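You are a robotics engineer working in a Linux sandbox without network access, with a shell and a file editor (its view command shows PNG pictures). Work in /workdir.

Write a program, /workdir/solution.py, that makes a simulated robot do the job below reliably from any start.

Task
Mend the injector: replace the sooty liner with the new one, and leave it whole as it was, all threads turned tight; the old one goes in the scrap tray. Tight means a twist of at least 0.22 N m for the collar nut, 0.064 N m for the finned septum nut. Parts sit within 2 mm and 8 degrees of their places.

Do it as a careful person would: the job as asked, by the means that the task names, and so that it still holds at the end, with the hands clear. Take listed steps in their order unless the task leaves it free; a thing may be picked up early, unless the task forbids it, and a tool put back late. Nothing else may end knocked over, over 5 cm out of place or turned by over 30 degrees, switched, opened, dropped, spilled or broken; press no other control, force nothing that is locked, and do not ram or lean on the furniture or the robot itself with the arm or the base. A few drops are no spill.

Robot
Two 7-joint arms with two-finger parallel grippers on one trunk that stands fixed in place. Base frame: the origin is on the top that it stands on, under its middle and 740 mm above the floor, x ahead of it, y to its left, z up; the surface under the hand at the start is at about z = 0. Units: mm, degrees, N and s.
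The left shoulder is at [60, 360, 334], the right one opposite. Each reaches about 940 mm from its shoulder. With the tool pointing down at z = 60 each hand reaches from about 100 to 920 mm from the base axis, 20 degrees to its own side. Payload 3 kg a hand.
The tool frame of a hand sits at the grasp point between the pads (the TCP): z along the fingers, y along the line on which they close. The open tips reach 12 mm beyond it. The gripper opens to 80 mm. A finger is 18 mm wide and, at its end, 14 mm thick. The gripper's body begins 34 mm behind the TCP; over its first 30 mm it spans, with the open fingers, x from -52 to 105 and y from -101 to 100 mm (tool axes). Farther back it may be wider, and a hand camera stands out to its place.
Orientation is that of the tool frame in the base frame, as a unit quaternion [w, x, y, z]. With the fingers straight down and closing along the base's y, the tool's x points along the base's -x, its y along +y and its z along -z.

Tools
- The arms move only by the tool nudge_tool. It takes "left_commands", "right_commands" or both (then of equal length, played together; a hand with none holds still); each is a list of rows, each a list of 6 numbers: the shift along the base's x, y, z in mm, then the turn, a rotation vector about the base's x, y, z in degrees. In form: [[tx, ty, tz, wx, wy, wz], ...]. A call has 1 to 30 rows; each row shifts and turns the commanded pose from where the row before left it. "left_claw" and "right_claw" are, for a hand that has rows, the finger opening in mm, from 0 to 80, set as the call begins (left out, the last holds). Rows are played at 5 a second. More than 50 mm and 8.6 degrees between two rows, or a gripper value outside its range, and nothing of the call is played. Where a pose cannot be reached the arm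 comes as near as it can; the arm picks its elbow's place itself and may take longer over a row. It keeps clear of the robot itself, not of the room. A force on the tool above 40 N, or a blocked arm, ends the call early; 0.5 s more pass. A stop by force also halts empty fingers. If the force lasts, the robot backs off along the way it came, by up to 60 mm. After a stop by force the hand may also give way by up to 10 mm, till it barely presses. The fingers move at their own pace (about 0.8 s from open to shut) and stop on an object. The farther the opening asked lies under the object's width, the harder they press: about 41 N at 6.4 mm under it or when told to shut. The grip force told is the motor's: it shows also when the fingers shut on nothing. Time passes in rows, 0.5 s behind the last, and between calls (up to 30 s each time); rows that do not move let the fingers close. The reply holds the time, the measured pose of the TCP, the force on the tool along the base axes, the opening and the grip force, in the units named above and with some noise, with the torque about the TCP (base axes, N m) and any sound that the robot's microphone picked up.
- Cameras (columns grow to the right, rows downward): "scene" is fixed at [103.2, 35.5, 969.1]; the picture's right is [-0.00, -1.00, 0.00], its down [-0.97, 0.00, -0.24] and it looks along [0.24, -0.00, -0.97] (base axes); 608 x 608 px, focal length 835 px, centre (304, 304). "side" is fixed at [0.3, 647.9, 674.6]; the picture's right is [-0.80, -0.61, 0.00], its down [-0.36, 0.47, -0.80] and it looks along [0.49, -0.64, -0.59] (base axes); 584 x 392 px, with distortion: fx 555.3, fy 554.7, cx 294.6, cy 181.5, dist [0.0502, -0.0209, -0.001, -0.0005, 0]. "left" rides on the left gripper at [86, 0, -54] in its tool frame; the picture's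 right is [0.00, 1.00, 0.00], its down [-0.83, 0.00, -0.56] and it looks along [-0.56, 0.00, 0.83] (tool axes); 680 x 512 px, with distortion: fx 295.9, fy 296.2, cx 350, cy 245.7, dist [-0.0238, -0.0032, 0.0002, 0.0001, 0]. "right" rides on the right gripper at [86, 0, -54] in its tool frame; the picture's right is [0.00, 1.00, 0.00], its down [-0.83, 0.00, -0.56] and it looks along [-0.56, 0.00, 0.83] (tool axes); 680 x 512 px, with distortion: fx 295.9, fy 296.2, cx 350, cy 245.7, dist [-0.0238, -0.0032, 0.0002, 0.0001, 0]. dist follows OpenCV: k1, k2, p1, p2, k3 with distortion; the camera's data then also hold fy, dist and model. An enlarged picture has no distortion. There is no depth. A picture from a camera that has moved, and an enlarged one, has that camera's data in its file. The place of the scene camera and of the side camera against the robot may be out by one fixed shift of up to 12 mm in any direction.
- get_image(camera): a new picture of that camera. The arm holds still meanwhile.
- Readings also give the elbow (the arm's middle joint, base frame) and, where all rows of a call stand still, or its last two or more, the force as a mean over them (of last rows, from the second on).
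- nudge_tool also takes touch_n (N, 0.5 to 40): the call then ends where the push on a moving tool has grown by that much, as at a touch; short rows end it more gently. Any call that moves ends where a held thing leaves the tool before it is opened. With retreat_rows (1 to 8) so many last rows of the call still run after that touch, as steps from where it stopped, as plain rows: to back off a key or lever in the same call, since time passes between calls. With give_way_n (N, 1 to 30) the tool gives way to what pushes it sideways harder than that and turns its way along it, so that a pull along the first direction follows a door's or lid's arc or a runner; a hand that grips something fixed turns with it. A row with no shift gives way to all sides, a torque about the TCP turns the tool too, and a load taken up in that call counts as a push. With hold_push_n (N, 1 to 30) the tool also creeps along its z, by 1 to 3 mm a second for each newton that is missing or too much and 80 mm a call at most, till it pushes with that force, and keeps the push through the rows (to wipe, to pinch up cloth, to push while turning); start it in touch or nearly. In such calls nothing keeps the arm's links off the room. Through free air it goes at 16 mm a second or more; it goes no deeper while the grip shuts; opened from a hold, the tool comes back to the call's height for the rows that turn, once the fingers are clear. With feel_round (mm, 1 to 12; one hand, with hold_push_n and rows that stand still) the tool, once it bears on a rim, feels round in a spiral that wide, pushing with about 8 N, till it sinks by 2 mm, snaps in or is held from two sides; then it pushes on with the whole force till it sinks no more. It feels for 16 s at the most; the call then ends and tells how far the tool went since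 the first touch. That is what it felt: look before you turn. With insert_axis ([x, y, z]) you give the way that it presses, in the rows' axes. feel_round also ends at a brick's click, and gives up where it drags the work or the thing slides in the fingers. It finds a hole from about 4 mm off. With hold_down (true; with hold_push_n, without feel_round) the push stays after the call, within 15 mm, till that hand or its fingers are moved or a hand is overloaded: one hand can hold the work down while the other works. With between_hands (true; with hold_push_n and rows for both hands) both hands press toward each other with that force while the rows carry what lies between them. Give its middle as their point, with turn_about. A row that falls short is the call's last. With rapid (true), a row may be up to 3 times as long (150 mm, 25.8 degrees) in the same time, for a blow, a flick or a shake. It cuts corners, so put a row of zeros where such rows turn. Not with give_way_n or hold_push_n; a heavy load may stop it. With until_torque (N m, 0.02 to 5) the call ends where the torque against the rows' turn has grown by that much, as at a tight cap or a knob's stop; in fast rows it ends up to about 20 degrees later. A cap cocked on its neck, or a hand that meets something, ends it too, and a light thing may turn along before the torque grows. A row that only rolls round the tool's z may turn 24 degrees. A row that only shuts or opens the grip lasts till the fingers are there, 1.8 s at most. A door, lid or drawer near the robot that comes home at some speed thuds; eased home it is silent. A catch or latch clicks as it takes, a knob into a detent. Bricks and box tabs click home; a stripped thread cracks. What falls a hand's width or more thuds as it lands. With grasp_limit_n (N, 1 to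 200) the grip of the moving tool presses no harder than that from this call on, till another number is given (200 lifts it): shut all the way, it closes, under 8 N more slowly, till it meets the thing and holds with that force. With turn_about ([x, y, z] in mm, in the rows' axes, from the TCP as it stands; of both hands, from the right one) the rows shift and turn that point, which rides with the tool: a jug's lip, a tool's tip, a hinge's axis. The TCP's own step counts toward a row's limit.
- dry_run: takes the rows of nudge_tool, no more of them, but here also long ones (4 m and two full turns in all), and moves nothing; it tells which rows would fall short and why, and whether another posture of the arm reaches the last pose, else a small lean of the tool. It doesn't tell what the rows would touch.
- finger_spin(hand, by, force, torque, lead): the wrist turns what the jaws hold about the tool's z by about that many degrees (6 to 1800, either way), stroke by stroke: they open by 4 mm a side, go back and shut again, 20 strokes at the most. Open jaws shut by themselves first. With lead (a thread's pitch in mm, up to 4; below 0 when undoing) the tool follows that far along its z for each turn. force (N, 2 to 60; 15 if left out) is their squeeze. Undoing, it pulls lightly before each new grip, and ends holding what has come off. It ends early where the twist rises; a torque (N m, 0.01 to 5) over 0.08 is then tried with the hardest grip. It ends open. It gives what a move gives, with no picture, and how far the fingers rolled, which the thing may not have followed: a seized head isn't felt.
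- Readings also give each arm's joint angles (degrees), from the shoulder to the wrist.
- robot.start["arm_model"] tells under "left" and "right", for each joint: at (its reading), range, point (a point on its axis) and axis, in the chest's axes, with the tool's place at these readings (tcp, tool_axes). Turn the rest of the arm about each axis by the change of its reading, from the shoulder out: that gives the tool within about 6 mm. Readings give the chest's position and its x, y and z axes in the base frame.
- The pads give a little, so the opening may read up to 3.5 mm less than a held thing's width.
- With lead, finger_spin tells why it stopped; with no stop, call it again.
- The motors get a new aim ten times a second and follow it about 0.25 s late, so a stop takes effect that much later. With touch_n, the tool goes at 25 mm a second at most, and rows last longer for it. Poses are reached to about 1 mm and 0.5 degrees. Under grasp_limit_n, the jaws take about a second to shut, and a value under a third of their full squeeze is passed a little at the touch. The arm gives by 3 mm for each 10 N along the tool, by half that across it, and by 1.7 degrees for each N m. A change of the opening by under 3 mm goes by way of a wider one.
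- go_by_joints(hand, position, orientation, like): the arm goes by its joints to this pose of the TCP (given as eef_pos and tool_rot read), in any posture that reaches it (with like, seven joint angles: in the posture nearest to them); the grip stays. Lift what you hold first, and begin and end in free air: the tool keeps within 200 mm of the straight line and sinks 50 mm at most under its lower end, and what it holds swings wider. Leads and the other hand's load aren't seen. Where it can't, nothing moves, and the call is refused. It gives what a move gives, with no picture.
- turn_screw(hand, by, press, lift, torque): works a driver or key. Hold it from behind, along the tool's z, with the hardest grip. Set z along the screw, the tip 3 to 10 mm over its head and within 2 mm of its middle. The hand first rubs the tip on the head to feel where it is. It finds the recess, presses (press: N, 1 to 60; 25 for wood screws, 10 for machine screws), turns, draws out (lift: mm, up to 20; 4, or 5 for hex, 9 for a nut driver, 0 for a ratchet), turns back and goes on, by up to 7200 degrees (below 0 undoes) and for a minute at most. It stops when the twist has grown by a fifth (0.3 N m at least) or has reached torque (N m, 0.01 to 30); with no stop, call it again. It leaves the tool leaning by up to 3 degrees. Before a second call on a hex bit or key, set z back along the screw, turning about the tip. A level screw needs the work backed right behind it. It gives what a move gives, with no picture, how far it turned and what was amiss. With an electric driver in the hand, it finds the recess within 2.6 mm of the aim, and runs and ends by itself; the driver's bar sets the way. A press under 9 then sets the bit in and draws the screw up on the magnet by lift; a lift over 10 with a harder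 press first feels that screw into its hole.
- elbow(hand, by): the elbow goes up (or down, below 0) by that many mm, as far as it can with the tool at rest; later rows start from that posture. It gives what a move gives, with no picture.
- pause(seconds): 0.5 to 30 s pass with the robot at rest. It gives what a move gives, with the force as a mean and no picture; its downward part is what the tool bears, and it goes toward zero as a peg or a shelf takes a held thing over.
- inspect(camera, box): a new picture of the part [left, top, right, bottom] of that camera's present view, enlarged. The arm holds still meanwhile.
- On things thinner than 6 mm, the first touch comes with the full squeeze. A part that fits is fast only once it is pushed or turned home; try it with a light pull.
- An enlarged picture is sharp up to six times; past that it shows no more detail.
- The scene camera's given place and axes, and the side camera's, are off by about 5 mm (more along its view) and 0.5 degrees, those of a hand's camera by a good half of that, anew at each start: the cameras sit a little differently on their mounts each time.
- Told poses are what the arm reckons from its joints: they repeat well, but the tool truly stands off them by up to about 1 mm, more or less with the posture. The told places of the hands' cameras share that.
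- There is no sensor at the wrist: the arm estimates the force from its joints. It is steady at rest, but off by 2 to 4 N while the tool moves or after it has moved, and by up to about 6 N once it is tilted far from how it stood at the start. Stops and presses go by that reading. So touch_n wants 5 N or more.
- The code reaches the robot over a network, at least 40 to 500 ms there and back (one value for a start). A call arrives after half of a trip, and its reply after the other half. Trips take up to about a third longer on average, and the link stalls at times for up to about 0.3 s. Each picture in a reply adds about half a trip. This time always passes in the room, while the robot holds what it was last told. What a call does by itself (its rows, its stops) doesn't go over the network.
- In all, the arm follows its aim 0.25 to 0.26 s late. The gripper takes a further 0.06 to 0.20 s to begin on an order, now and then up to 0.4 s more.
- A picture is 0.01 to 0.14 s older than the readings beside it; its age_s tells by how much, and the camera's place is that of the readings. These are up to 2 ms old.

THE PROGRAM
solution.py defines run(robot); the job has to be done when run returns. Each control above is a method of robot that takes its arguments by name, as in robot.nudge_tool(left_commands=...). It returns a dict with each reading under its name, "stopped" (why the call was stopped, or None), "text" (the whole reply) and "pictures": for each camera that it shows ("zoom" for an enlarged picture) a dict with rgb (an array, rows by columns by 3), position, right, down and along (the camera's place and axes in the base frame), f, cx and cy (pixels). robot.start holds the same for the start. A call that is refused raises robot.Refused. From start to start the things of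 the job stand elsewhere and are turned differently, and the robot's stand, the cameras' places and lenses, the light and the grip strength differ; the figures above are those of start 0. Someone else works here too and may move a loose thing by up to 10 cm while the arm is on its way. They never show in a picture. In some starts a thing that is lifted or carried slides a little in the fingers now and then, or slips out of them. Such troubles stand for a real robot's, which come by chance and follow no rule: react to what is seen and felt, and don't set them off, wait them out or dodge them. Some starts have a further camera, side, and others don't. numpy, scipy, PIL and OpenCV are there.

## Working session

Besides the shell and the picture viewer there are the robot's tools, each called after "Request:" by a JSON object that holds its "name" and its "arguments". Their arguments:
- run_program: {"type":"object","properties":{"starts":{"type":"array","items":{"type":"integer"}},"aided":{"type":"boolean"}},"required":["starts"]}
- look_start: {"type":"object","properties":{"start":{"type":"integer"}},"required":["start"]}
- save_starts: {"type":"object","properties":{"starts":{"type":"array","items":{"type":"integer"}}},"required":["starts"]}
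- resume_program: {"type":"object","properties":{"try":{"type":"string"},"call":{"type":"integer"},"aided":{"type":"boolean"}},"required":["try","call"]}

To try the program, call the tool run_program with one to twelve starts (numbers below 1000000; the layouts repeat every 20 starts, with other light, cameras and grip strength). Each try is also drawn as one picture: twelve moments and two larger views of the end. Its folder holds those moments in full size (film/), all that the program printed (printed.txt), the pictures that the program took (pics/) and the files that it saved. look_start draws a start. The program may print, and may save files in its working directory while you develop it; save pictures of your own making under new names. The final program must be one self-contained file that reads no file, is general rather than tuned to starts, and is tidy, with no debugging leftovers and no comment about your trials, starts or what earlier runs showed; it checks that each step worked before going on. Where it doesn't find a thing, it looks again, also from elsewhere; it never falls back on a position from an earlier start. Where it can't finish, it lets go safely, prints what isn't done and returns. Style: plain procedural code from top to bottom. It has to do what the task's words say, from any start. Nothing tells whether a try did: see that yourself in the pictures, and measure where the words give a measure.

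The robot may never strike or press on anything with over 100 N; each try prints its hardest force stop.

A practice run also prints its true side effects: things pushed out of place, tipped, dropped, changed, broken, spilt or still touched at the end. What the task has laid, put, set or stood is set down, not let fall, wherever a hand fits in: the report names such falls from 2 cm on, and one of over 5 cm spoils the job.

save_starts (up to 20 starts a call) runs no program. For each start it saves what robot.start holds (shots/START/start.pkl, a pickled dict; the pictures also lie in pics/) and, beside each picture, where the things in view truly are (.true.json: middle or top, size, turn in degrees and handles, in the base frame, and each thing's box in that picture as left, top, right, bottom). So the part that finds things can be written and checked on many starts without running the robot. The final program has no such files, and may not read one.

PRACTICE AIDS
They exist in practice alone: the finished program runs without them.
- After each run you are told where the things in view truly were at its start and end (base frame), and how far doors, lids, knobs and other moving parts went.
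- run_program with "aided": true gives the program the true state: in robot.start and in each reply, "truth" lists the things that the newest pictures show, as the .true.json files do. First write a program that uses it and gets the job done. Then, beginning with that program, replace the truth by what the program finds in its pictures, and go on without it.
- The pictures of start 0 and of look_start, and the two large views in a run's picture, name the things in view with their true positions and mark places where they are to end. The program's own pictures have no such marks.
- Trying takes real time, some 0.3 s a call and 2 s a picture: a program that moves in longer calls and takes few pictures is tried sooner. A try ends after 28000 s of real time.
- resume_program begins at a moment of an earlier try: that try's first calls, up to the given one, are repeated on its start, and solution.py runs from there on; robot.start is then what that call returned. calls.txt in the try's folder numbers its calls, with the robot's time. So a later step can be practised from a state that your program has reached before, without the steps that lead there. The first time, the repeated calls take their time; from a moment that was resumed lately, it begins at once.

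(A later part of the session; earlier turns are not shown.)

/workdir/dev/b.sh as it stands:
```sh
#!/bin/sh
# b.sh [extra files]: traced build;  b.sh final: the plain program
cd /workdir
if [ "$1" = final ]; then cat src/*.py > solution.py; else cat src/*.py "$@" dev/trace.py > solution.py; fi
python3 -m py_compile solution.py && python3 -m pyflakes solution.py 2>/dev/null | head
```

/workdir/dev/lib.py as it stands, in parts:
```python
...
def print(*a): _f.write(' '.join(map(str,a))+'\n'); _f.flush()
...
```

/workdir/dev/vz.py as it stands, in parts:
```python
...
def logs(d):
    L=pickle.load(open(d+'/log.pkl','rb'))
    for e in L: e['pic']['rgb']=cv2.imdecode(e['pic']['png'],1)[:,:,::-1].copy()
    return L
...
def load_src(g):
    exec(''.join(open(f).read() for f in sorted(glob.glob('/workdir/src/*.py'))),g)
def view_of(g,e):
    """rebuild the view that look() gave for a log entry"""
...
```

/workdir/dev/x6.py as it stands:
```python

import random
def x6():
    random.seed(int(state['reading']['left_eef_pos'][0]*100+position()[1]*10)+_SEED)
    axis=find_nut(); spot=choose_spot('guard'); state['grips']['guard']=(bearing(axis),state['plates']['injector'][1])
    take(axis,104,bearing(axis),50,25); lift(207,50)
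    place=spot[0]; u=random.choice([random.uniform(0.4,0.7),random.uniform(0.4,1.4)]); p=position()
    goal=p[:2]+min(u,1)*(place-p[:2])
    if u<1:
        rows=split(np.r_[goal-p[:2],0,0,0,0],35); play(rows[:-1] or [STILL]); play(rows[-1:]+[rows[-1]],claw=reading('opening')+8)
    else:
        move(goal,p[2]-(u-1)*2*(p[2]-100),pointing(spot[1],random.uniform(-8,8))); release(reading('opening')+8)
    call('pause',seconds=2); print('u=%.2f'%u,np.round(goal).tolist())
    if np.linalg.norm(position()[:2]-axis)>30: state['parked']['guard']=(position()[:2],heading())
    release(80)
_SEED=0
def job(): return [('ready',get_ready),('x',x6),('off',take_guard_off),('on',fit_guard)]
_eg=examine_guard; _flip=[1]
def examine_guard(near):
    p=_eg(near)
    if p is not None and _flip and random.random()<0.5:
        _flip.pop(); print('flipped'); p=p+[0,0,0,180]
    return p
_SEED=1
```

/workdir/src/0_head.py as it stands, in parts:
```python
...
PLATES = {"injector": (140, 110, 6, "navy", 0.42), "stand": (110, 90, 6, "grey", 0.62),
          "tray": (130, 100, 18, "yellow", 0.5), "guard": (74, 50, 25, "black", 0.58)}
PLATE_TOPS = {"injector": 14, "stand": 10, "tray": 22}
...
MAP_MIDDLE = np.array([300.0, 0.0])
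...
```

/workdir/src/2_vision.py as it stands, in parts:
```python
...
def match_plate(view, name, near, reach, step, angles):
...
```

View /workdir/runs/043_start537/film.png

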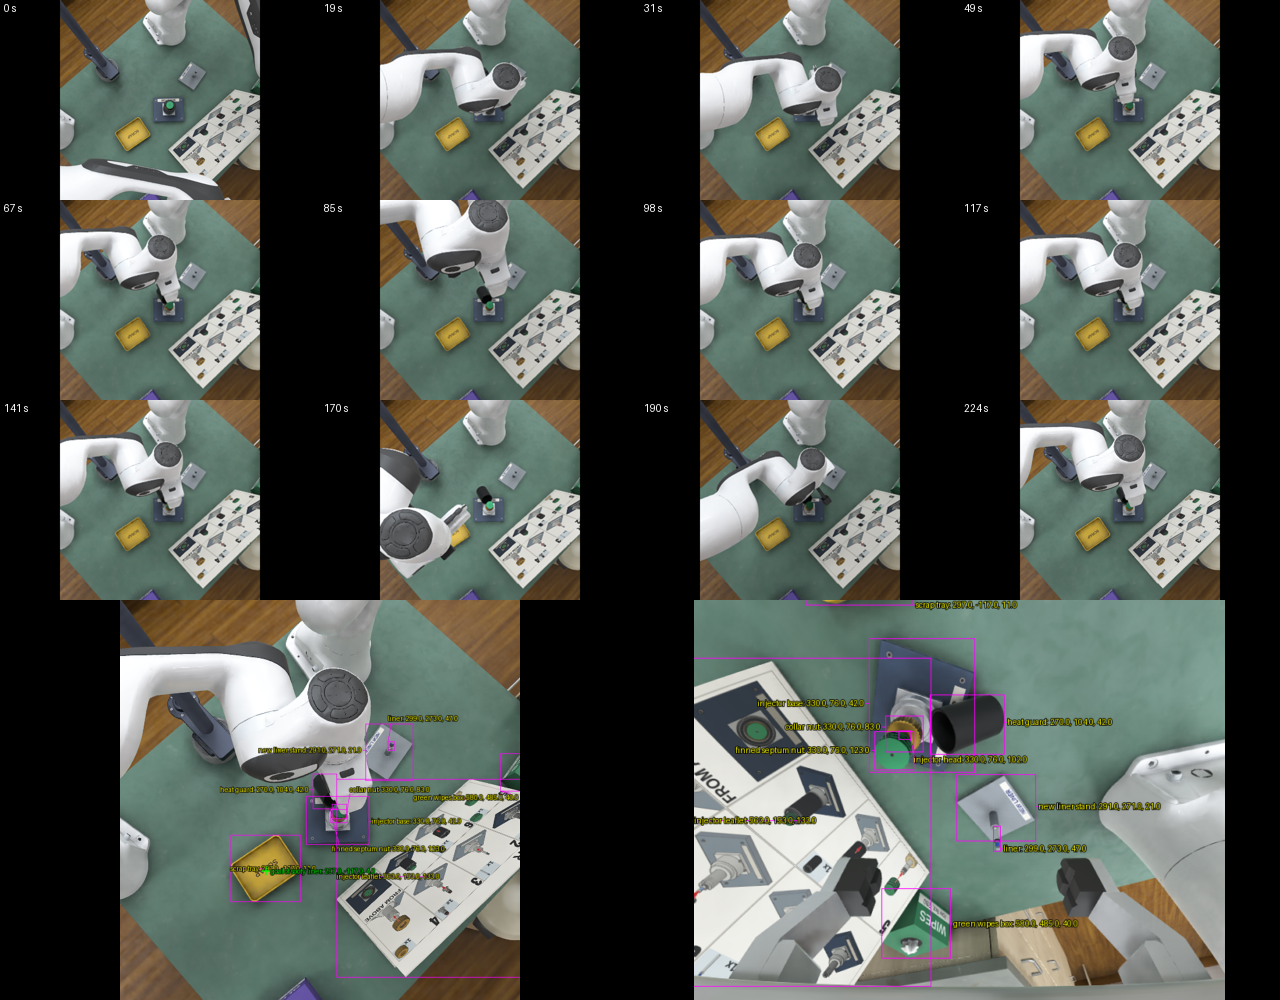

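```bash
cd /workdir && grep -n 'pic[0-9]' runs/043_start537/log.txt | head -20; cat dev/pic.py; cat dev/t12.py
```

```text
4: #39 pic0 right [0, 0, 680, 512]
6: #40 pic1 right [252, 135, 438, 274]
11: #42 pic2 right [0, 0, 680, 512]
17:   #45 pic3 right [0, 0, 680, 512]
21:   #47 pic4 right [0, 0, 680, 512]
25:   #49 pic5 right [0, 0, 680, 512]
33:    #53 pic6 right [0, 0, 680, 512]
40:   #54 pic7 scene [0, 0, 608, 608]
46:   #59 pic8 scene [0, 0, 608, 608]
48:   #60 pic9 side [0, 0, 584, 392]
52:   #63 pic10 right [0, 0, 680, 512]
58:    #67 pic11 right [0, 0, 680, 512]
67:   #70 pic12 right [0, 0, 680, 512]
73:    #74 pic13 right [0, 0, 680, 512]
85: #78 pic14 right [0, 0, 680, 512]
87: #79 pic15 right [259, 134, 445, 274]
92: #81 pic16 right [0, 0, 680, 512]
98:   #84 pic17 right [0, 0, 680, 512]
102:   #86 pic18 right [0, 0, 680, 512]
106:   #88 pic19 right [0, 0, 680, 512]
import sys; sys.path.insert(0,'/workdir/dev')
from vz import *
# pic.py cols width run:idx,idx ...
ims=[]
for a in sys.argv[3:]:
    d,ix=a.split(':'); L=logs('/workdir/runs/'+d)
    for i in ix.split(','):
        m=L[int(i)]['pic']['rgb'].copy(); m=cv2.resize(m,(680,512)); cv2.putText(m,d+':'+i,(5,20),0,.7,(255,255,0),2); ims.append(m)
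grid(ims,int(sys.argv[1]),int(sys.argv[2]))
import sys,time,re; sys.path.insert(0,'/workdir/dev')
from vz import *
load_src(globals())
for d in sorted(glob.glob('/workdir/runs/0[23][09]_start5*')):
    if len(sys.argv)>1 and d[-3:] not in sys.argv[1:]: continue
    txt=open(d+'/log.txt').read(); L=logs(d)
    ms=list(re.finditer(r'> examine_guard \[(.*?)\](.*?)< examine_guard = \[(.*?)\]',txt,re.S))[:2]
    cases=[(np.array(eval(m[1])),[int(i) for i in re.findall(r'pic(\d+)',m[2])],m[3]) for m in ms]
    if d.endswith('537'): cases=[(np.array([269.,103]),[14,15,16],'lean')]
    for near,ix,old in cases:
        if len(ix)!=3: continue
        vs=[view_of(globals(),L[i]) for i in ix]; t0=time.time()
        p=lying_guard(vs,near); t=time.time()-t0
        if p is None: print(d[-12:],None,old); continue
        a=fit_lying_guard(vs,[p],(1,.4))[0]; b=fit_lying_guard(vs,[p*[1,1,1,1,-1]+[0,0,0,180,0]],(1,.4))[0]
        print(d[-12:],np.round(p,1),'old',old,'%.3f %.3f  %.1fs'%(a,b,t))
```

```bash
cd /workdir && python3 dev/pic.py 3 520 043_start537:3,4,5,6,8,10,11,12,13
```

```text
(no output)
```

View /workdir/pics/a.png

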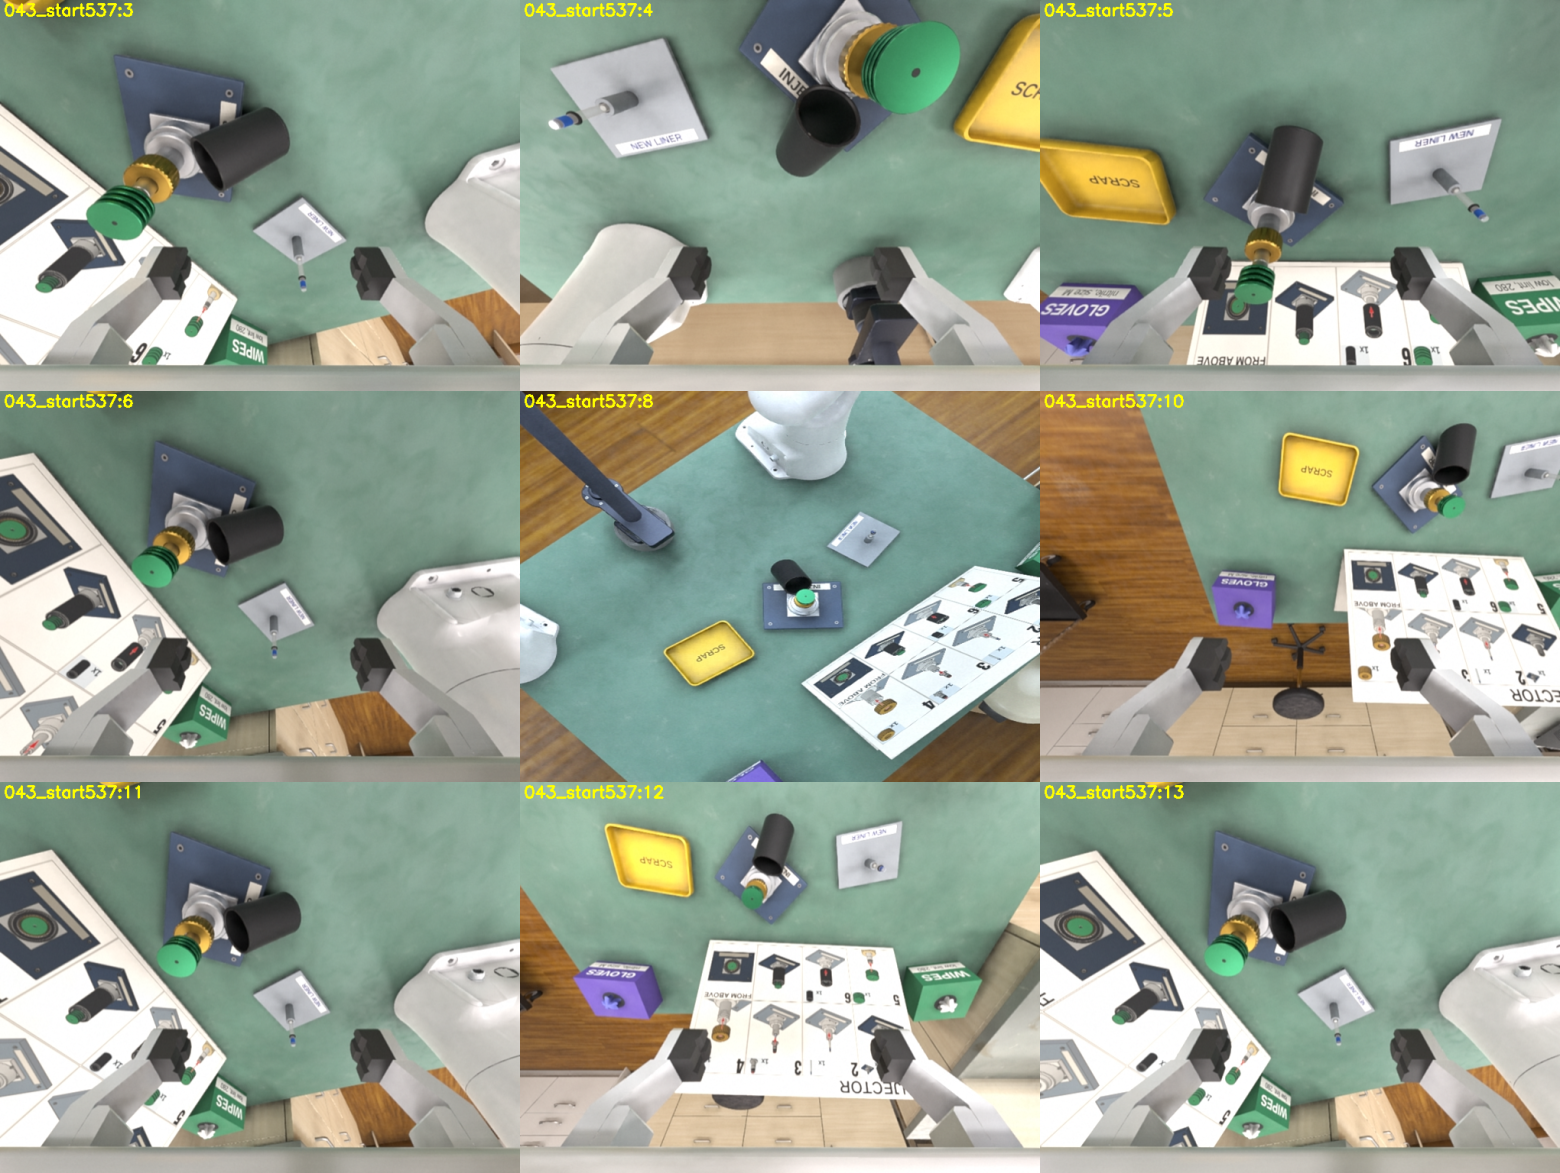

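```bash
cd /workdir && cat > dev/t14.py <<'E'
import sys,time,re; sys.path.insert(0,'/workdir/dev')
from vz import *
load_src(globals())
L=logs('/workdir/runs/043_start537')
for i in (3,4,5,6,7,8,9,10,11,12,13):
    v=view_of(globals(),L[i]); near=np.array([263.,104])
    s=match_plate(v,'guard',near,100,4,range(0,180,6))
    print(i,L[i]['camera'],np.round(s[0],2),s[1],s[2])
# no guard: views after the guard is parked/fitted
import random
sc=[]
for d in sorted(glob.glob('/workdir/runs/038_start*')):
    L=logs(d)
    for e in L[:2]:
        if e['camera']=='scene':
            v=view_of(globals(),e); s=match_plate(v,'guard',MAP_MIDDLE,600,4,range(0,180,6)); print(d[-3:],'scene',np.round(s[0],2),s[1])
E
python3 dev/t14.py
```

```text
3 right 0.57 [267. 112.] 174.0
4 right 0.56 [247. 108.] 174.0
5 right 0.61 [267. 104.] 156.0
6 right 0.58 [267. 112.] 6.0
7 scene 0.28 [327.  76.] 48.0
8 scene 0.52 [251. 104.] 108.0Traceback (most recent call last):
  File "/workdir/dev/t14.py", line 6, in <module>
    v=view_of(globals(),L[i]); near=np.array([263.,104])
  File "/workdir/dev/vz.py", line 28, in view_of
    v['tint']-=e['mats'][cam] if cam in e['mats'] else g['mat_tint'](v)
                                                       ~~~~~~~~~~~~~^^^
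  File "<string>", line 291, in mat_tint
KeyError: 'bare'
```

```bash
cd /workdir && sed -i "s/^load_src(globals())/load_src(globals()); state['bare']=np.zeros((181,181),bool)/" dev/t14.py && python3 dev/t14.py
```

```text
3 right 0.57 [267. 112.] 174.0
4 right 0.56 [247. 108.] 174.0
5 right 0.61 [267. 104.] 156.0
6 right 0.58 [267. 112.] 6.0
7 scene 0.28 [327.  76.] 48.0
8 scene 0.52 [251. 104.] 108.0
9 side 0.48 [255.  84.] 72.0
10 right 0.57 [263. 104.] 126.0
11 right 0.57 [267. 112.] 6.0
12 right 0.67 [267. 104.] 156.0
13 right 0.58 [267. 112.] 174.0
600 scene 0.49 [380. 128.]
603 scene 0.5 [348.  64.]
606 scene 0.47 [264.  68.]
607 scene 0.49 [-280.   36.]
609 scene 0.46 [340.  92.]
611 scene 0.53 [208. -60.]
612 scene 0.5 [352. -32.]
613 scene 0.52 [220. -24.]
615 scene 0.52 [340. -60.]
616 scene 0.62 [-156.  -40.]
617 scene 0.51 [356.  64.]
619 scene 0.46 [380.  36.]
```

```bash
cd /workdir && sed -i 's/"guard": (74, 50, 25, "black", 0.58)/"guard": (74, 50, 25, "black", 0.48)/' src/0_head.py && python3 dev/rm.py '[take_guard_off,fit_guard]' 030_start537:36
```

```text
[(243.3, 107.3, 208.1)]
```

Request:
{"name": "resume_program", "arguments": {"try": "030_start537", "call": 36}}

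```text
start 537: the program ran to its end; ended at 268 s after 158 calls; force stops 0; side effects: none; picture: runs/044_start537/film.png
truly, at the start (base frame, mm): injector base middle [330.0, 76.0, 42.0], turned -133.0 degrees; liner middle [299.0, 273.0, 47.0], turned -79.0 degrees; collar nut middle [330.0, 76.0, 83.0], turned -133.0 degrees; finned septum nut middle [330.0, 76.0, 123.0], turned -133.0 degrees; heat guard middle [330.0, 76.0, 77.0], turned -133.0 degrees; scrap tray top [297.0, -117.0, 4.0], turned -100.0 degrees; injector leaflet middle [563.0, 153.0, 133.0], turned -93.0 degrees; green wipes box middle [580.0, 485.0, 40.0], turned -82.0 degrees; purple glove carton middle [580.0, -285.0, 35.0], turned -96.0 degrees; new liner stand middle [291.0, 271.0, 21.0], turned -79.0 degrees
truly, at the end (base frame, mm): injector base middle [330.0, 76.0, 42.0], turned -133.0 degrees; liner middle [299.0, 273.0, 47.0], turned -79.0 degrees; injector head middle [330.0, 76.0, 102.0], turned -133.0 degrees; collar nut middle [330.0, 76.0, 83.0], turned -133.0 degrees; finned septum nut middle [330.0, 76.0, 123.0], turned -133.0 degrees; heat guard middle [330.0, 76.0, 77.0], turned 43.0 degrees; scrap tray top [297.0, -117.0, 4.0], turned -100.0 degrees; injector leaflet middle [563.0, 153.0, 133.0], turned -93.0 degrees; scrap tray middle [297.0, -117.0, 11.0], turned -100.0 degrees; new liner stand middle [291.0, 271.0, 21.0], turned -79.0 degrees; green wipes box middle [580.0, 485.0, 40.0], turned -82.0 degrees
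The injector is mended.
```

```bash
cd /workdir && sed -i 's/p=p+\[0,0,0,180\]/p=p*[1,1,1,1,-1]+[0,0,0,180,0]/; s/random.random()<0.5:/random.random()<0.25:/; s/^_SEED=1/_SEED=2/' dev/x6.py && dev/b.sh dev/x6.py
```

```text
(no output)
```

Request:
{"name": "run_program", "arguments": {"starts": [540,541,542,543,544,545,547,548,550,551,554,558], "aided": true}}

```text
start 540: the program ran to its end; ended at 323 s after 240 calls; force stops 0; side effects: none; picture: runs/045_start540/film.png
truly, at the start (base frame, mm): injector base middle [385.0, 112.0, 42.0], turned -110.0 degrees; liner middle [348.0, 290.0, 47.0], turned -90.0 degrees; collar nut middle [385.0, 112.0, 83.0], turned -110.0 degrees; finned septum nut middle [385.0, 112.0, 123.0], turned -110.0 degrees; heat guard middle [385.0, 112.0, 77.0], turned -110.0 degrees; scrap tray top [327.0, -129.0, 4.0], turned -74.0 degrees; injector leaflet middle [601.0, 98.0, 133.0], turned -83.0 degrees; green wipes box middle [630.0, 485.0, 40.0], turned -82.0 degrees; purple glove carton middle [630.0, -285.0, 35.0], turned -96.0 degrees; scrap tray middle [327.0, -129.0, 11.0], turned -74.0 degrees; new liner stand middle [340.0, 290.0, 21.0], turned -90.0 degrees
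truly, at the end (base frame, mm): injector base middle [384.0, 111.0, 42.0], turned -110.0 degrees; liner middle [348.0, 290.0, 47.0], turned -90.0 degrees; collar nut middle [384.0, 111.0, 83.0], turned -110.0 degrees; finned septum nut middle [384.0, 111.0, 123.0], turned -110.0 degrees; heat guard middle [384.0, 111.0, 77.0], turned 159.0 degrees; scrap tray top [327.0, -129.0, 4.0], turned -74.0 degrees; injector leaflet middle [601.0, 98.0, 133.0], turned -83.0 degrees; new liner stand middle [340.0, 290.0, 21.0], turned -90.0 degrees; scrap tray middle [327.0, -129.0, 11.0], turned -74.0 degrees; green wipes box middle [630.0, 485.0, 40.0], turned -82.0 degrees
u=0.46 [323.0, 102.0]
flipped
The injector is mended.

start 541: the program ran to its end; ended at 114 s after 91 calls; force stops 0; side effects: none; picture: runs/045_start541/film.png
truly, at the start (base frame, mm): injector base middle [240.0, 44.0, 42.0], turned -70.0 degrees; liner middle [332.0, 220.0, 47.0], turned -88.0 degrees; collar nut middle [240.0, 44.0, 83.0], turned -70.0 degrees; finned septum nut middle [240.0, 44.0, 123.0], turned -70.0 degrees; heat guard middle [240.0, 44.0, 77.0], turned -70.0 degrees; scrap tray top [322.0, -175.0, 4.0], turned -122.0 degrees; injector leaflet middle [593.0, 50.0, 133.0], turned -101.0 degrees; purple glove carton middle [630.0, -335.0, 35.0], turned -96.0 degrees; green wipes box middle [630.0, 435.0, 40.0], turned -82.0 degrees; scrap tray middle [322.0, -175.0, 11.0], turned -122.0 degrees; new liner stand middle [324.0, 220.0, 21.0], turned -88.0 degrees
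truly, at the end (base frame, mm): injector base middle [240.0, 44.0, 42.0], turned -70.0 degrees; liner middle [332.0, 220.0, 47.0], turned -88.0 degrees; collar nut middle [240.0, 44.0, 83.0], turned -70.0 degrees; finned septum nut middle [240.0, 44.0, 123.0], turned -70.0 degrees; heat guard middle [240.0, 44.0, 77.0], turned -71.0 degrees; scrap tray top [322.0, -175.0, 4.0], turned -122.0 degrees; new liner stand middle [324.0, 220.0, 21.0], turned -88.0 degrees; scrap tray middle [322.0, -175.0, 11.0], turned -122.0 degrees; injector leaflet middle [593.0, 50.0, 133.0], turned -101.0 degrees; green wipes box middle [630.0, 435.0, 40.0], turned -82.0 degrees
u=0.65 [318.0, 55.0]
The injector is mended.

start 542: the program ran to its end; ended at 281 s after 195 calls; force stops 0; side effects: none; picture: runs/045_start542/film.png
truly, at the start (base frame, mm): injector base middle [276.0, 74.0, 42.0], turned -116.0 degrees; liner middle [294.0, 261.0, 47.0], turned -77.0 degrees; collar nut middle [276.0, 74.0, 83.0], turned -116.0 degrees; finned septum nut middle [276.0, 74.0, 123.0], turned -116.0 degrees; heat guard middle [276.0, 74.0, 77.0], turned -116.0 degrees; scrap tray top [266.0, -115.0, 4.0], turned -101.0 degrees; green wipes box middle [580.0, 485.0, 40.0], turned -82.0 degrees; injector leaflet middle [571.0, 120.0, 133.0], turned -88.0 degrees; purple glove carton middle [580.0, -285.0, 35.0], turned -96.0 degrees; new liner stand middle [286.0, 259.0, 21.0], turned -77.0 degrees
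truly, at the end (base frame, mm): injector base middle [276.0, 74.0, 42.0], turned -116.0 degrees; liner middle [294.0, 261.0, 47.0], turned -77.0 degrees; collar nut middle [276.0, 74.0, 83.0], turned -116.0 degrees; finned septum nut middle [276.0, 74.0, 123.0], turned -116.0 degrees; heat guard middle [276.0, 74.0, 77.0], turned 141.0 degrees; scrap tray top [266.0, -115.0, 4.0], turned -101.0 degrees; new liner stand middle [286.0, 259.0, 21.0], turned -77.0 degrees; scrap tray middle [266.0, -115.0, 11.0], turned -101.0 degrees; injector leaflet middle [571.0, 120.0, 133.0], turned -88.0 degrees; green wipes box middle [580.0, 485.0, 40.0], turned -82.0 degrees
u=0.47 [329.0, 58.0]
The injector is mended.

start 543: the program ran to its end; ended at 254 s after 177 calls; force stops 0; side effects: none; picture: runs/045_start543/film.png
truly, at the start (base frame, mm): injector base middle [334.0, 61.0, 42.0], turned -94.0 degrees; liner middle [229.0, 225.0, 47.0], turned -90.0 degrees; collar nut middle [334.0, 61.0, 83.0], turned -94.0 degrees; finned septum nut middle [334.0, 61.0, 123.0], turned -94.0 degrees; heat guard middle [334.0, 61.0, 77.0], turned -94.0 degrees; scrap tray top [239.0, -138.0, 4.0], turned -121.0 degrees; purple glove carton middle [530.0, -335.0, 35.0], turned -96.0 degrees; injector leaflet middle [520.0, 3.0, 133.0], turned -86.0 degrees; green wipes box middle [530.0, 435.0, 40.0], turned -82.0 degrees; scrap tray middle [239.0, -138.0, 11.0], turned -121.0 degrees
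truly, at the end (base frame, mm): injector base middle [334.0, 61.0, 42.0], turned -94.0 degrees; liner middle [229.0, 225.0, 47.0], turned -90.0 degrees; collar nut middle [334.0, 61.0, 83.0], turned -94.0 degrees; finned septum nut middle [334.0, 61.0, 123.0], turned -94.0 degrees; heat guard middle [334.0, 61.0, 77.0], turned 108.0 degrees; scrap tray top [239.0, -138.0, 4.0], turned -121.0 degrees; injector leaflet middle [520.0, 3.0, 133.0], turned -86.0 degrees; new liner stand middle [221.0, 225.0, 21.0], turned -90.0 degrees; scrap tray middle [239.0, -138.0, 11.0], turned -121.0 degrees; green wipes box middle [530.0, 435.0, 40.0], turned -82.0 degrees
u=0.58 [268.0, 66.0]
flipped
The injector is mended.

start 544: the program ran to its end; ended at 221 s after 151 calls; force stops 0; side effects: none; picture: runs/045_start544/film.png
truly, at the start (base frame, mm): injector base middle [350.0, -13.0, 42.0], turned -65.0 degrees; liner middle [288.0, 182.0, 47.0], turned -89.0 degrees; collar nut middle [350.0, -13.0, 83.0], turned -65.0 degrees; finned septum nut middle [350.0, -13.0, 123.0], turned -65.0 degrees; heat guard middle [350.0, -13.0, 77.0], turned -65.0 degrees; scrap tray top [269.0, -203.0, 4.0], turned -96.0 degrees; injector leaflet middle [569.0, 13.0, 133.0], turned -93.0 degrees; purple glove carton middle [580.0, -385.0, 35.0], turned -96.0 degrees; green wipes box middle [580.0, 385.0, 40.0], turned -82.0 degrees; new liner stand middle [280.0, 182.0, 21.0], turned -89.0 degrees; scrap tray middle [269.0, -203.0, 11.0], turned -96.0 degrees
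truly, at the end (base frame, mm): injector base middle [350.0, -13.0, 42.0], turned -65.0 degrees; liner middle [288.0, 182.0, 47.0], turned -89.0 degrees; collar nut middle [350.0, -13.0, 83.0], turned -65.0 degrees; finned septum nut middle [350.0, -13.0, 123.0], turned -65.0 degrees; heat guard middle [350.0, -13.0, 77.0], turned 177.0 degrees; scrap tray top [269.0, -203.0, 4.0], turned -96.0 degrees; injector leaflet middle [569.0, 13.0, 133.0], turned -93.0 degrees; scrap tray middle [269.0, -203.0, 11.0], turned -96.0 degrees; new liner stand middle [280.0, 182.0, 21.0], turned -89.0 degrees; green wipes box middle [580.0, 385.0, 40.0], turned -82.0 degrees
u=0.97 [224.0, -10.0]
The injector is mended.

start 545: the program ran to its end; ended at 317 s after 260 calls; force stops 0; side effects: none; picture: runs/045_start545/film.png
truly, at the start (base frame, mm): injector base middle [332.0, -74.0, 42.0], turned -49.0 degrees; liner middle [339.0, 118.0, 47.0], turned -74.0 degrees; collar nut middle [332.0, -74.0, 83.0], turned -49.0 degrees; finned septum nut middle [332.0, -74.0, 123.0], turned -49.0 degrees; heat guard middle [332.0, -74.0, 77.0], turned -49.0 degrees; scrap tray top [348.0, -262.0, 4.0], turned -103.0 degrees; injector leaflet middle [604.0, -18.0, 133.0], turned -86.0 degrees; purple glove carton middle [630.0, -435.0, 35.0], turned -96.0 degrees; scrap tray middle [348.0, -262.0, 11.0], turned -103.0 degrees; green wipes box middle [630.0, 335.0, 40.0], turned -82.0 degrees; new liner stand middle [331.0, 116.0, 21.0], turned -74.0 degrees
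truly, at the end (base frame, mm): injector base middle [332.0, -74.0, 42.0], turned -49.0 degrees; liner middle [339.0, 118.0, 47.0], turned -74.0 degrees; collar nut middle [332.0, -74.0, 83.0], turned -49.0 degrees; finned septum nut middle [332.0, -74.0, 123.0], turned -49.0 degrees; heat guard middle [332.0, -74.0, 77.0], turned 149.0 degrees; scrap tray top [348.0, -262.0, 4.0], turned -103.0 degrees; scrap tray middle [348.0, -262.0, 11.0], turned -103.0 degrees; new liner stand middle [331.0, 116.0, 21.0], turned -74.0 degrees; injector leaflet middle [604.0, -18.0, 133.0], turned -86.0 degrees
u=0.88 [418.0, -18.0]
flipped
The injector is mended.

start 547: the program ran to its end; ended at 134 s after 98 calls; force stops 0; side effects: none; picture: runs/045_start547/film.png
truly, at the start (base frame, mm): injector base middle [327.0, 115.0, 42.0], turned -118.0 degrees; liner middle [304.0, 278.0, 47.0], turned -88.0 degrees; collar nut middle [327.0, 115.0, 83.0], turned -118.0 degrees; finned septum nut middle [327.0, 115.0, 123.0], turned -118.0 degrees; heat guard middle [327.0, 115.0, 77.0], turned -118.0 degrees; scrap tray top [287.0, -90.0, 4.0], turned -80.0 degrees; injector leaflet middle [555.0, 99.0, 133.0], turned -95.0 degrees; green wipes box middle [580.0, 485.0, 40.0], turned -82.0 degrees; purple glove carton middle [580.0, -285.0, 35.0], turned -96.0 degrees; scrap tray middle [287.0, -90.0, 11.0], turned -80.0 degrees
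truly, at the end (base frame, mm): injector base middle [327.0, 115.0, 42.0], turned -118.0 degrees; liner middle [304.0, 278.0, 47.0], turned -88.0 degrees; collar nut middle [327.0, 115.0, 83.0], turned -118.0 degrees; finned septum nut middle [327.0, 115.0, 123.0], turned -118.0 degrees; heat guard middle [327.0, 115.0, 77.0], turned -119.0 degrees; scrap tray top [287.0, -90.0, 4.0], turned -80.0 degrees; injector leaflet middle [555.0, 99.0, 133.0], turned -95.0 degrees; new liner stand middle [296.0, 278.0, 21.0], turned -88.0 degrees; scrap tray middle [287.0, -90.0, 11.0], turned -80.0 degrees; green wipes box middle [580.0, 485.0, 40.0], turned -82.0 degrees
u=1.02 [420.0, 220.0]
The injector is mended.

start 548: the program ran to its end; ended at 470 s after 286 calls; force stops 0; side effects: none; picture: runs/045_start548/film.png
truly, at the start (base frame, mm): injector base middle [284.0, 65.0, 42.0], turned -150.0 degrees; liner middle [353.0, 262.0, 47.0], turned -63.0 degrees; collar nut middle [284.0, 65.0, 83.0], turned -150.0 degrees; finned septum nut middle [284.0, 65.0, 123.0], turned -150.0 degrees; heat guard middle [284.0, 65.0, 77.0], turned -150.0 degrees; scrap tray top [345.0, -124.0, 4.0], turned -109.0 degrees; injector leaflet middle [621.0, 173.0, 133.0], turned -90.0 degrees; purple glove carton middle [630.0, -285.0, 35.0], turned -96.0 degrees; scrap tray middle [345.0, -124.0, 11.0], turned -109.0 degrees; green wipes box middle [630.0, 485.0, 40.0], turned -82.0 degrees; new liner stand middle [346.0, 259.0, 21.0], turned -63.0 degrees
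truly, at the end (base frame, mm): injector base middle [284.0, 65.0, 42.0], turned -150.0 degrees; liner middle [353.0, 262.0, 47.0], turned -63.0 degrees; collar nut middle [284.0, 65.0, 83.0], turned -150.0 degrees; finned septum nut middle [284.0, 65.0, 123.0], turned -150.0 degrees; heat guard middle [284.0, 65.0, 77.0], turned 15.0 degrees; scrap tray top [345.0, -124.0, 4.0], turned -109.0 degrees; scrap tray middle [345.0, -124.0, 11.0], turned -109.0 degrees; new liner stand middle [346.0, 259.0, 21.0], turned -63.0 degrees; injector leaflet middle [621.0, 173.0, 133.0], turned -90.0 degrees; green wipes box middle [630.0, 485.0, 40.0], turned -82.0 degrees
truly, parts that move: white mailer right inner wall turns from 90 (shut) to 0 (open) degrees: 0 at the start, 0 to 0 on the way, 0 at the end
u=0.47 [339.0, 96.0]
flipped
The injector is mended.

start 550: the program ran to its end; ended at 238 s after 184 calls; force stops 0; side effects: none; picture: runs/045_start550/film.png
truly, at the start (base frame, mm): injector base middle [309.0, 67.0, 42.0], turned -60.0 degrees; liner middle [298.0, 240.0, 47.0], turned -90.0 degrees; collar nut middle [309.0, 67.0, 83.0], turned -60.0 degrees; finned septum nut middle [309.0, 67.0, 123.0], turned -60.0 degrees; heat guard middle [309.0, 67.0, 77.0], turned -60.0 degrees; scrap tray top [304.0, -121.0, 4.0], turned -97.0 degrees; injector leaflet middle [565.0, 47.0, 133.0], turned -89.0 degrees; purple glove carton middle [580.0, -335.0, 35.0], turned -96.0 degrees; green wipes box middle [580.0, 435.0, 40.0], turned -82.0 degrees; new liner stand middle [290.0, 240.0, 21.0], turned -90.0 degrees; scrap tray middle [304.0, -121.0, 11.0], turned -97.0 degrees
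truly, at the end (base frame, mm): injector base middle [309.0, 67.0, 42.0], turned -60.0 degrees; liner middle [298.0, 240.0, 47.0], turned -90.0 degrees; collar nut middle [309.0, 67.0, 83.0], turned -60.0 degrees; finned septum nut middle [309.0, 67.0, 123.0], turned -60.0 degrees; heat guard middle [309.0, 67.0, 77.0], turned -49.0 degrees; scrap tray top [304.0, -121.0, 4.0], turned -97.0 degrees; injector leaflet middle [565.0, 47.0, 133.0], turned -89.0 degrees; new liner stand middle [290.0, 240.0, 21.0], turned -90.0 degrees; scrap tray middle [304.0, -121.0, 11.0], turned -97.0 degrees; green wipes box middle [580.0, 435.0, 40.0], turned -82.0 degrees
truly, parts that move: white mailer right inner wall turns from 90 (shut) to 0 (open) degrees: 0 at the start, 0 to 0 on the way, 0 at the end
u=0.50 [355.0, 108.0]
The injector is mended.

start 551: the program ran to its end; ended at 226 s after 129 calls; force stops 0; side effects: none; picture: runs/045_start551/film.png
truly, at the start (base frame, mm): injector base middle [198.0, -42.0, 42.0], turned -123.0 degrees; liner middle [234.0, 130.0, 47.0], turned -91.0 degrees; collar nut middle [198.0, -42.0, 83.0], turned -123.0 degrees; finned septum nut middle [198.0, -42.0, 123.0], turned -123.0 degrees; heat guard middle [198.0, -42.0, 77.0], turned -123.0 degrees; scrap tray top [234.0, -248.0, 4.0], turned -79.0 degrees; injector leaflet middle [502.0, -107.0, 133.0], turned -84.0 degrees; purple glove carton middle [530.0, -435.0, 35.0], turned -96.0 degrees
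truly, at the end (base frame, mm): injector base middle [197.0, -43.0, 42.0], turned -123.0 degrees; liner middle [234.0, 130.0, 47.0], turned -91.0 degrees; collar nut middle [197.0, -43.0, 83.0], turned -123.0 degrees; finned septum nut middle [197.0, -43.0, 123.0], turned -123.0 degrees; heat guard middle [197.0, -43.0, 77.0], turned 51.0 degrees; scrap tray top [234.0, -248.0, 4.0], turned -79.0 degrees; new liner stand middle [226.0, 130.0, 21.0], turned -91.0 degrees; scrap tray middle [234.0, -248.0, 11.0], turned -79.0 degrees; injector leaflet middle [502.0, -107.0, 133.0], turned -84.0 degrees; green wipes box middle [530.0, 335.0, 40.0], turned -82.0 degrees
u=0.48 [257.0, -56.0]
The injector is mended.

start 554: the program ran to its end; ended at 232 s after 174 calls; force stops 0; side effects: none; picture: runs/045_start554/film.png
truly, at the start (base frame, mm): injector base middle [244.0, 79.0, 42.0], turned -144.0 degrees; liner middle [298.0, 240.0, 47.0], turned -90.0 degrees; collar nut middle [244.0, 79.0, 83.0], turned -144.0 degrees; finned septum nut middle [244.0, 79.0, 123.0], turned -144.0 degrees; heat guard middle [244.0, 79.0, 77.0], turned -144.0 degrees; scrap tray top [304.0, -191.0, 4.0], turned -82.0 degrees; injector leaflet middle [542.0, 1.0, 133.0], turned -86.0 degrees; green wipes box middle [580.0, 435.0, 40.0], turned -82.0 degrees; purple glove carton middle [580.0, -335.0, 35.0], turned -96.0 degrees; scrap tray middle [304.0, -191.0, 11.0], turned -82.0 degrees
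truly, at the end (base frame, mm): injector base middle [244.0, 79.0, 42.0], turned -144.0 degrees; liner middle [298.0, 240.0, 47.0], turned -90.0 degrees; collar nut middle [244.0, 79.0, 83.0], turned -144.0 degrees; finned septum nut middle [244.0, 79.0, 123.0], turned -144.0 degrees; heat guard middle [244.0, 79.0, 77.0], turned -11.0 degrees; scrap tray top [304.0, -191.0, 4.0], turned -82.0 degrees; new liner stand middle [290.0, 240.0, 21.0], turned -90.0 degrees; injector leaflet middle [542.0, 1.0, 133.0], turned -86.0 degrees; scrap tray middle [304.0, -191.0, 11.0], turned -82.0 degrees; green wipes box middle [580.0, 435.0, 40.0], turned -82.0 degrees
u=0.56 [287.0, 29.0]
The injector is mended.

start 558: the program ran to its end; ended at 344 s after 241 calls; force stops 0; side effects: none; picture: runs/045_start558/film.png
truly, at the start (base frame, mm): injector base middle [208.0, 62.0, 42.0], turned -47.0 degrees; liner middle [340.0, 229.0, 47.0], turned -91.0 degrees; collar nut middle [208.0, 62.0, 83.0], turned -47.0 degrees; finned septum nut middle [208.0, 62.0, 123.0], turned -47.0 degrees; heat guard middle [208.0, 62.0, 77.0], turned -47.0 degrees; scrap tray top [356.0, -148.0, 4.0], turned -71.0 degrees; injector leaflet middle [624.0, -6.0, 133.0], turned -90.0 degrees; green wipes box middle [630.0, 435.0, 40.0], turned -82.0 degrees; scrap tray middle [356.0, -148.0, 11.0], turned -71.0 degrees; purple glove carton middle [630.0, -335.0, 35.0], turned -96.0 degrees
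truly, at the end (base frame, mm): injector base middle [208.0, 62.0, 42.0], turned -47.0 degrees; liner middle [340.0, 229.0, 47.0], turned -91.0 degrees; collar nut middle [208.0, 62.0, 83.0], turned -47.0 degrees; finned septum nut middle [208.0, 62.0, 123.0], turned -47.0 degrees; heat guard middle [208.0, 62.0, 77.0], turned 66.0 degrees; scrap tray top [356.0, -148.0, 4.0], turned -71.0 degrees; new liner stand middle [332.0, 230.0, 21.0], turned -91.0 degrees; scrap tray middle [356.0, -148.0, 11.0], turned -71.0 degrees; green wipes box middle [630.0, 435.0, 40.0], turned -82.0 degrees
u=0.46 [268.0, 80.0]
The injector is mended.
```

```bash
cd /workdir; grep -a -l 'Stopped\|Traceback' runs/045_start*/printed.txt; grep -c STOP runs/045_start*/log.txt; dev/b.sh; python3 -m pyflakes --version; awk 'length>130' src/*.py | wc -l; awk '{print length}' src/*.py | sort -n | tail -5
```

```text
runs/045_start540/log.txt:7
runs/045_start541/log.txt:3
runs/045_start542/log.txt:5
runs/045_start543/log.txt:5
runs/045_start544/log.txt:5
runs/045_start545/log.txt:6
runs/045_start547/log.txt:5
runs/045_start548/log.txt:8
runs/045_start550/log.txt:5
runs/045_start551/log.txt:4
runs/045_start554/log.txt:5
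runs/045_start558/log.txt:7
1
126
127
128
129
134
python3.13: No module named pyflakes
```

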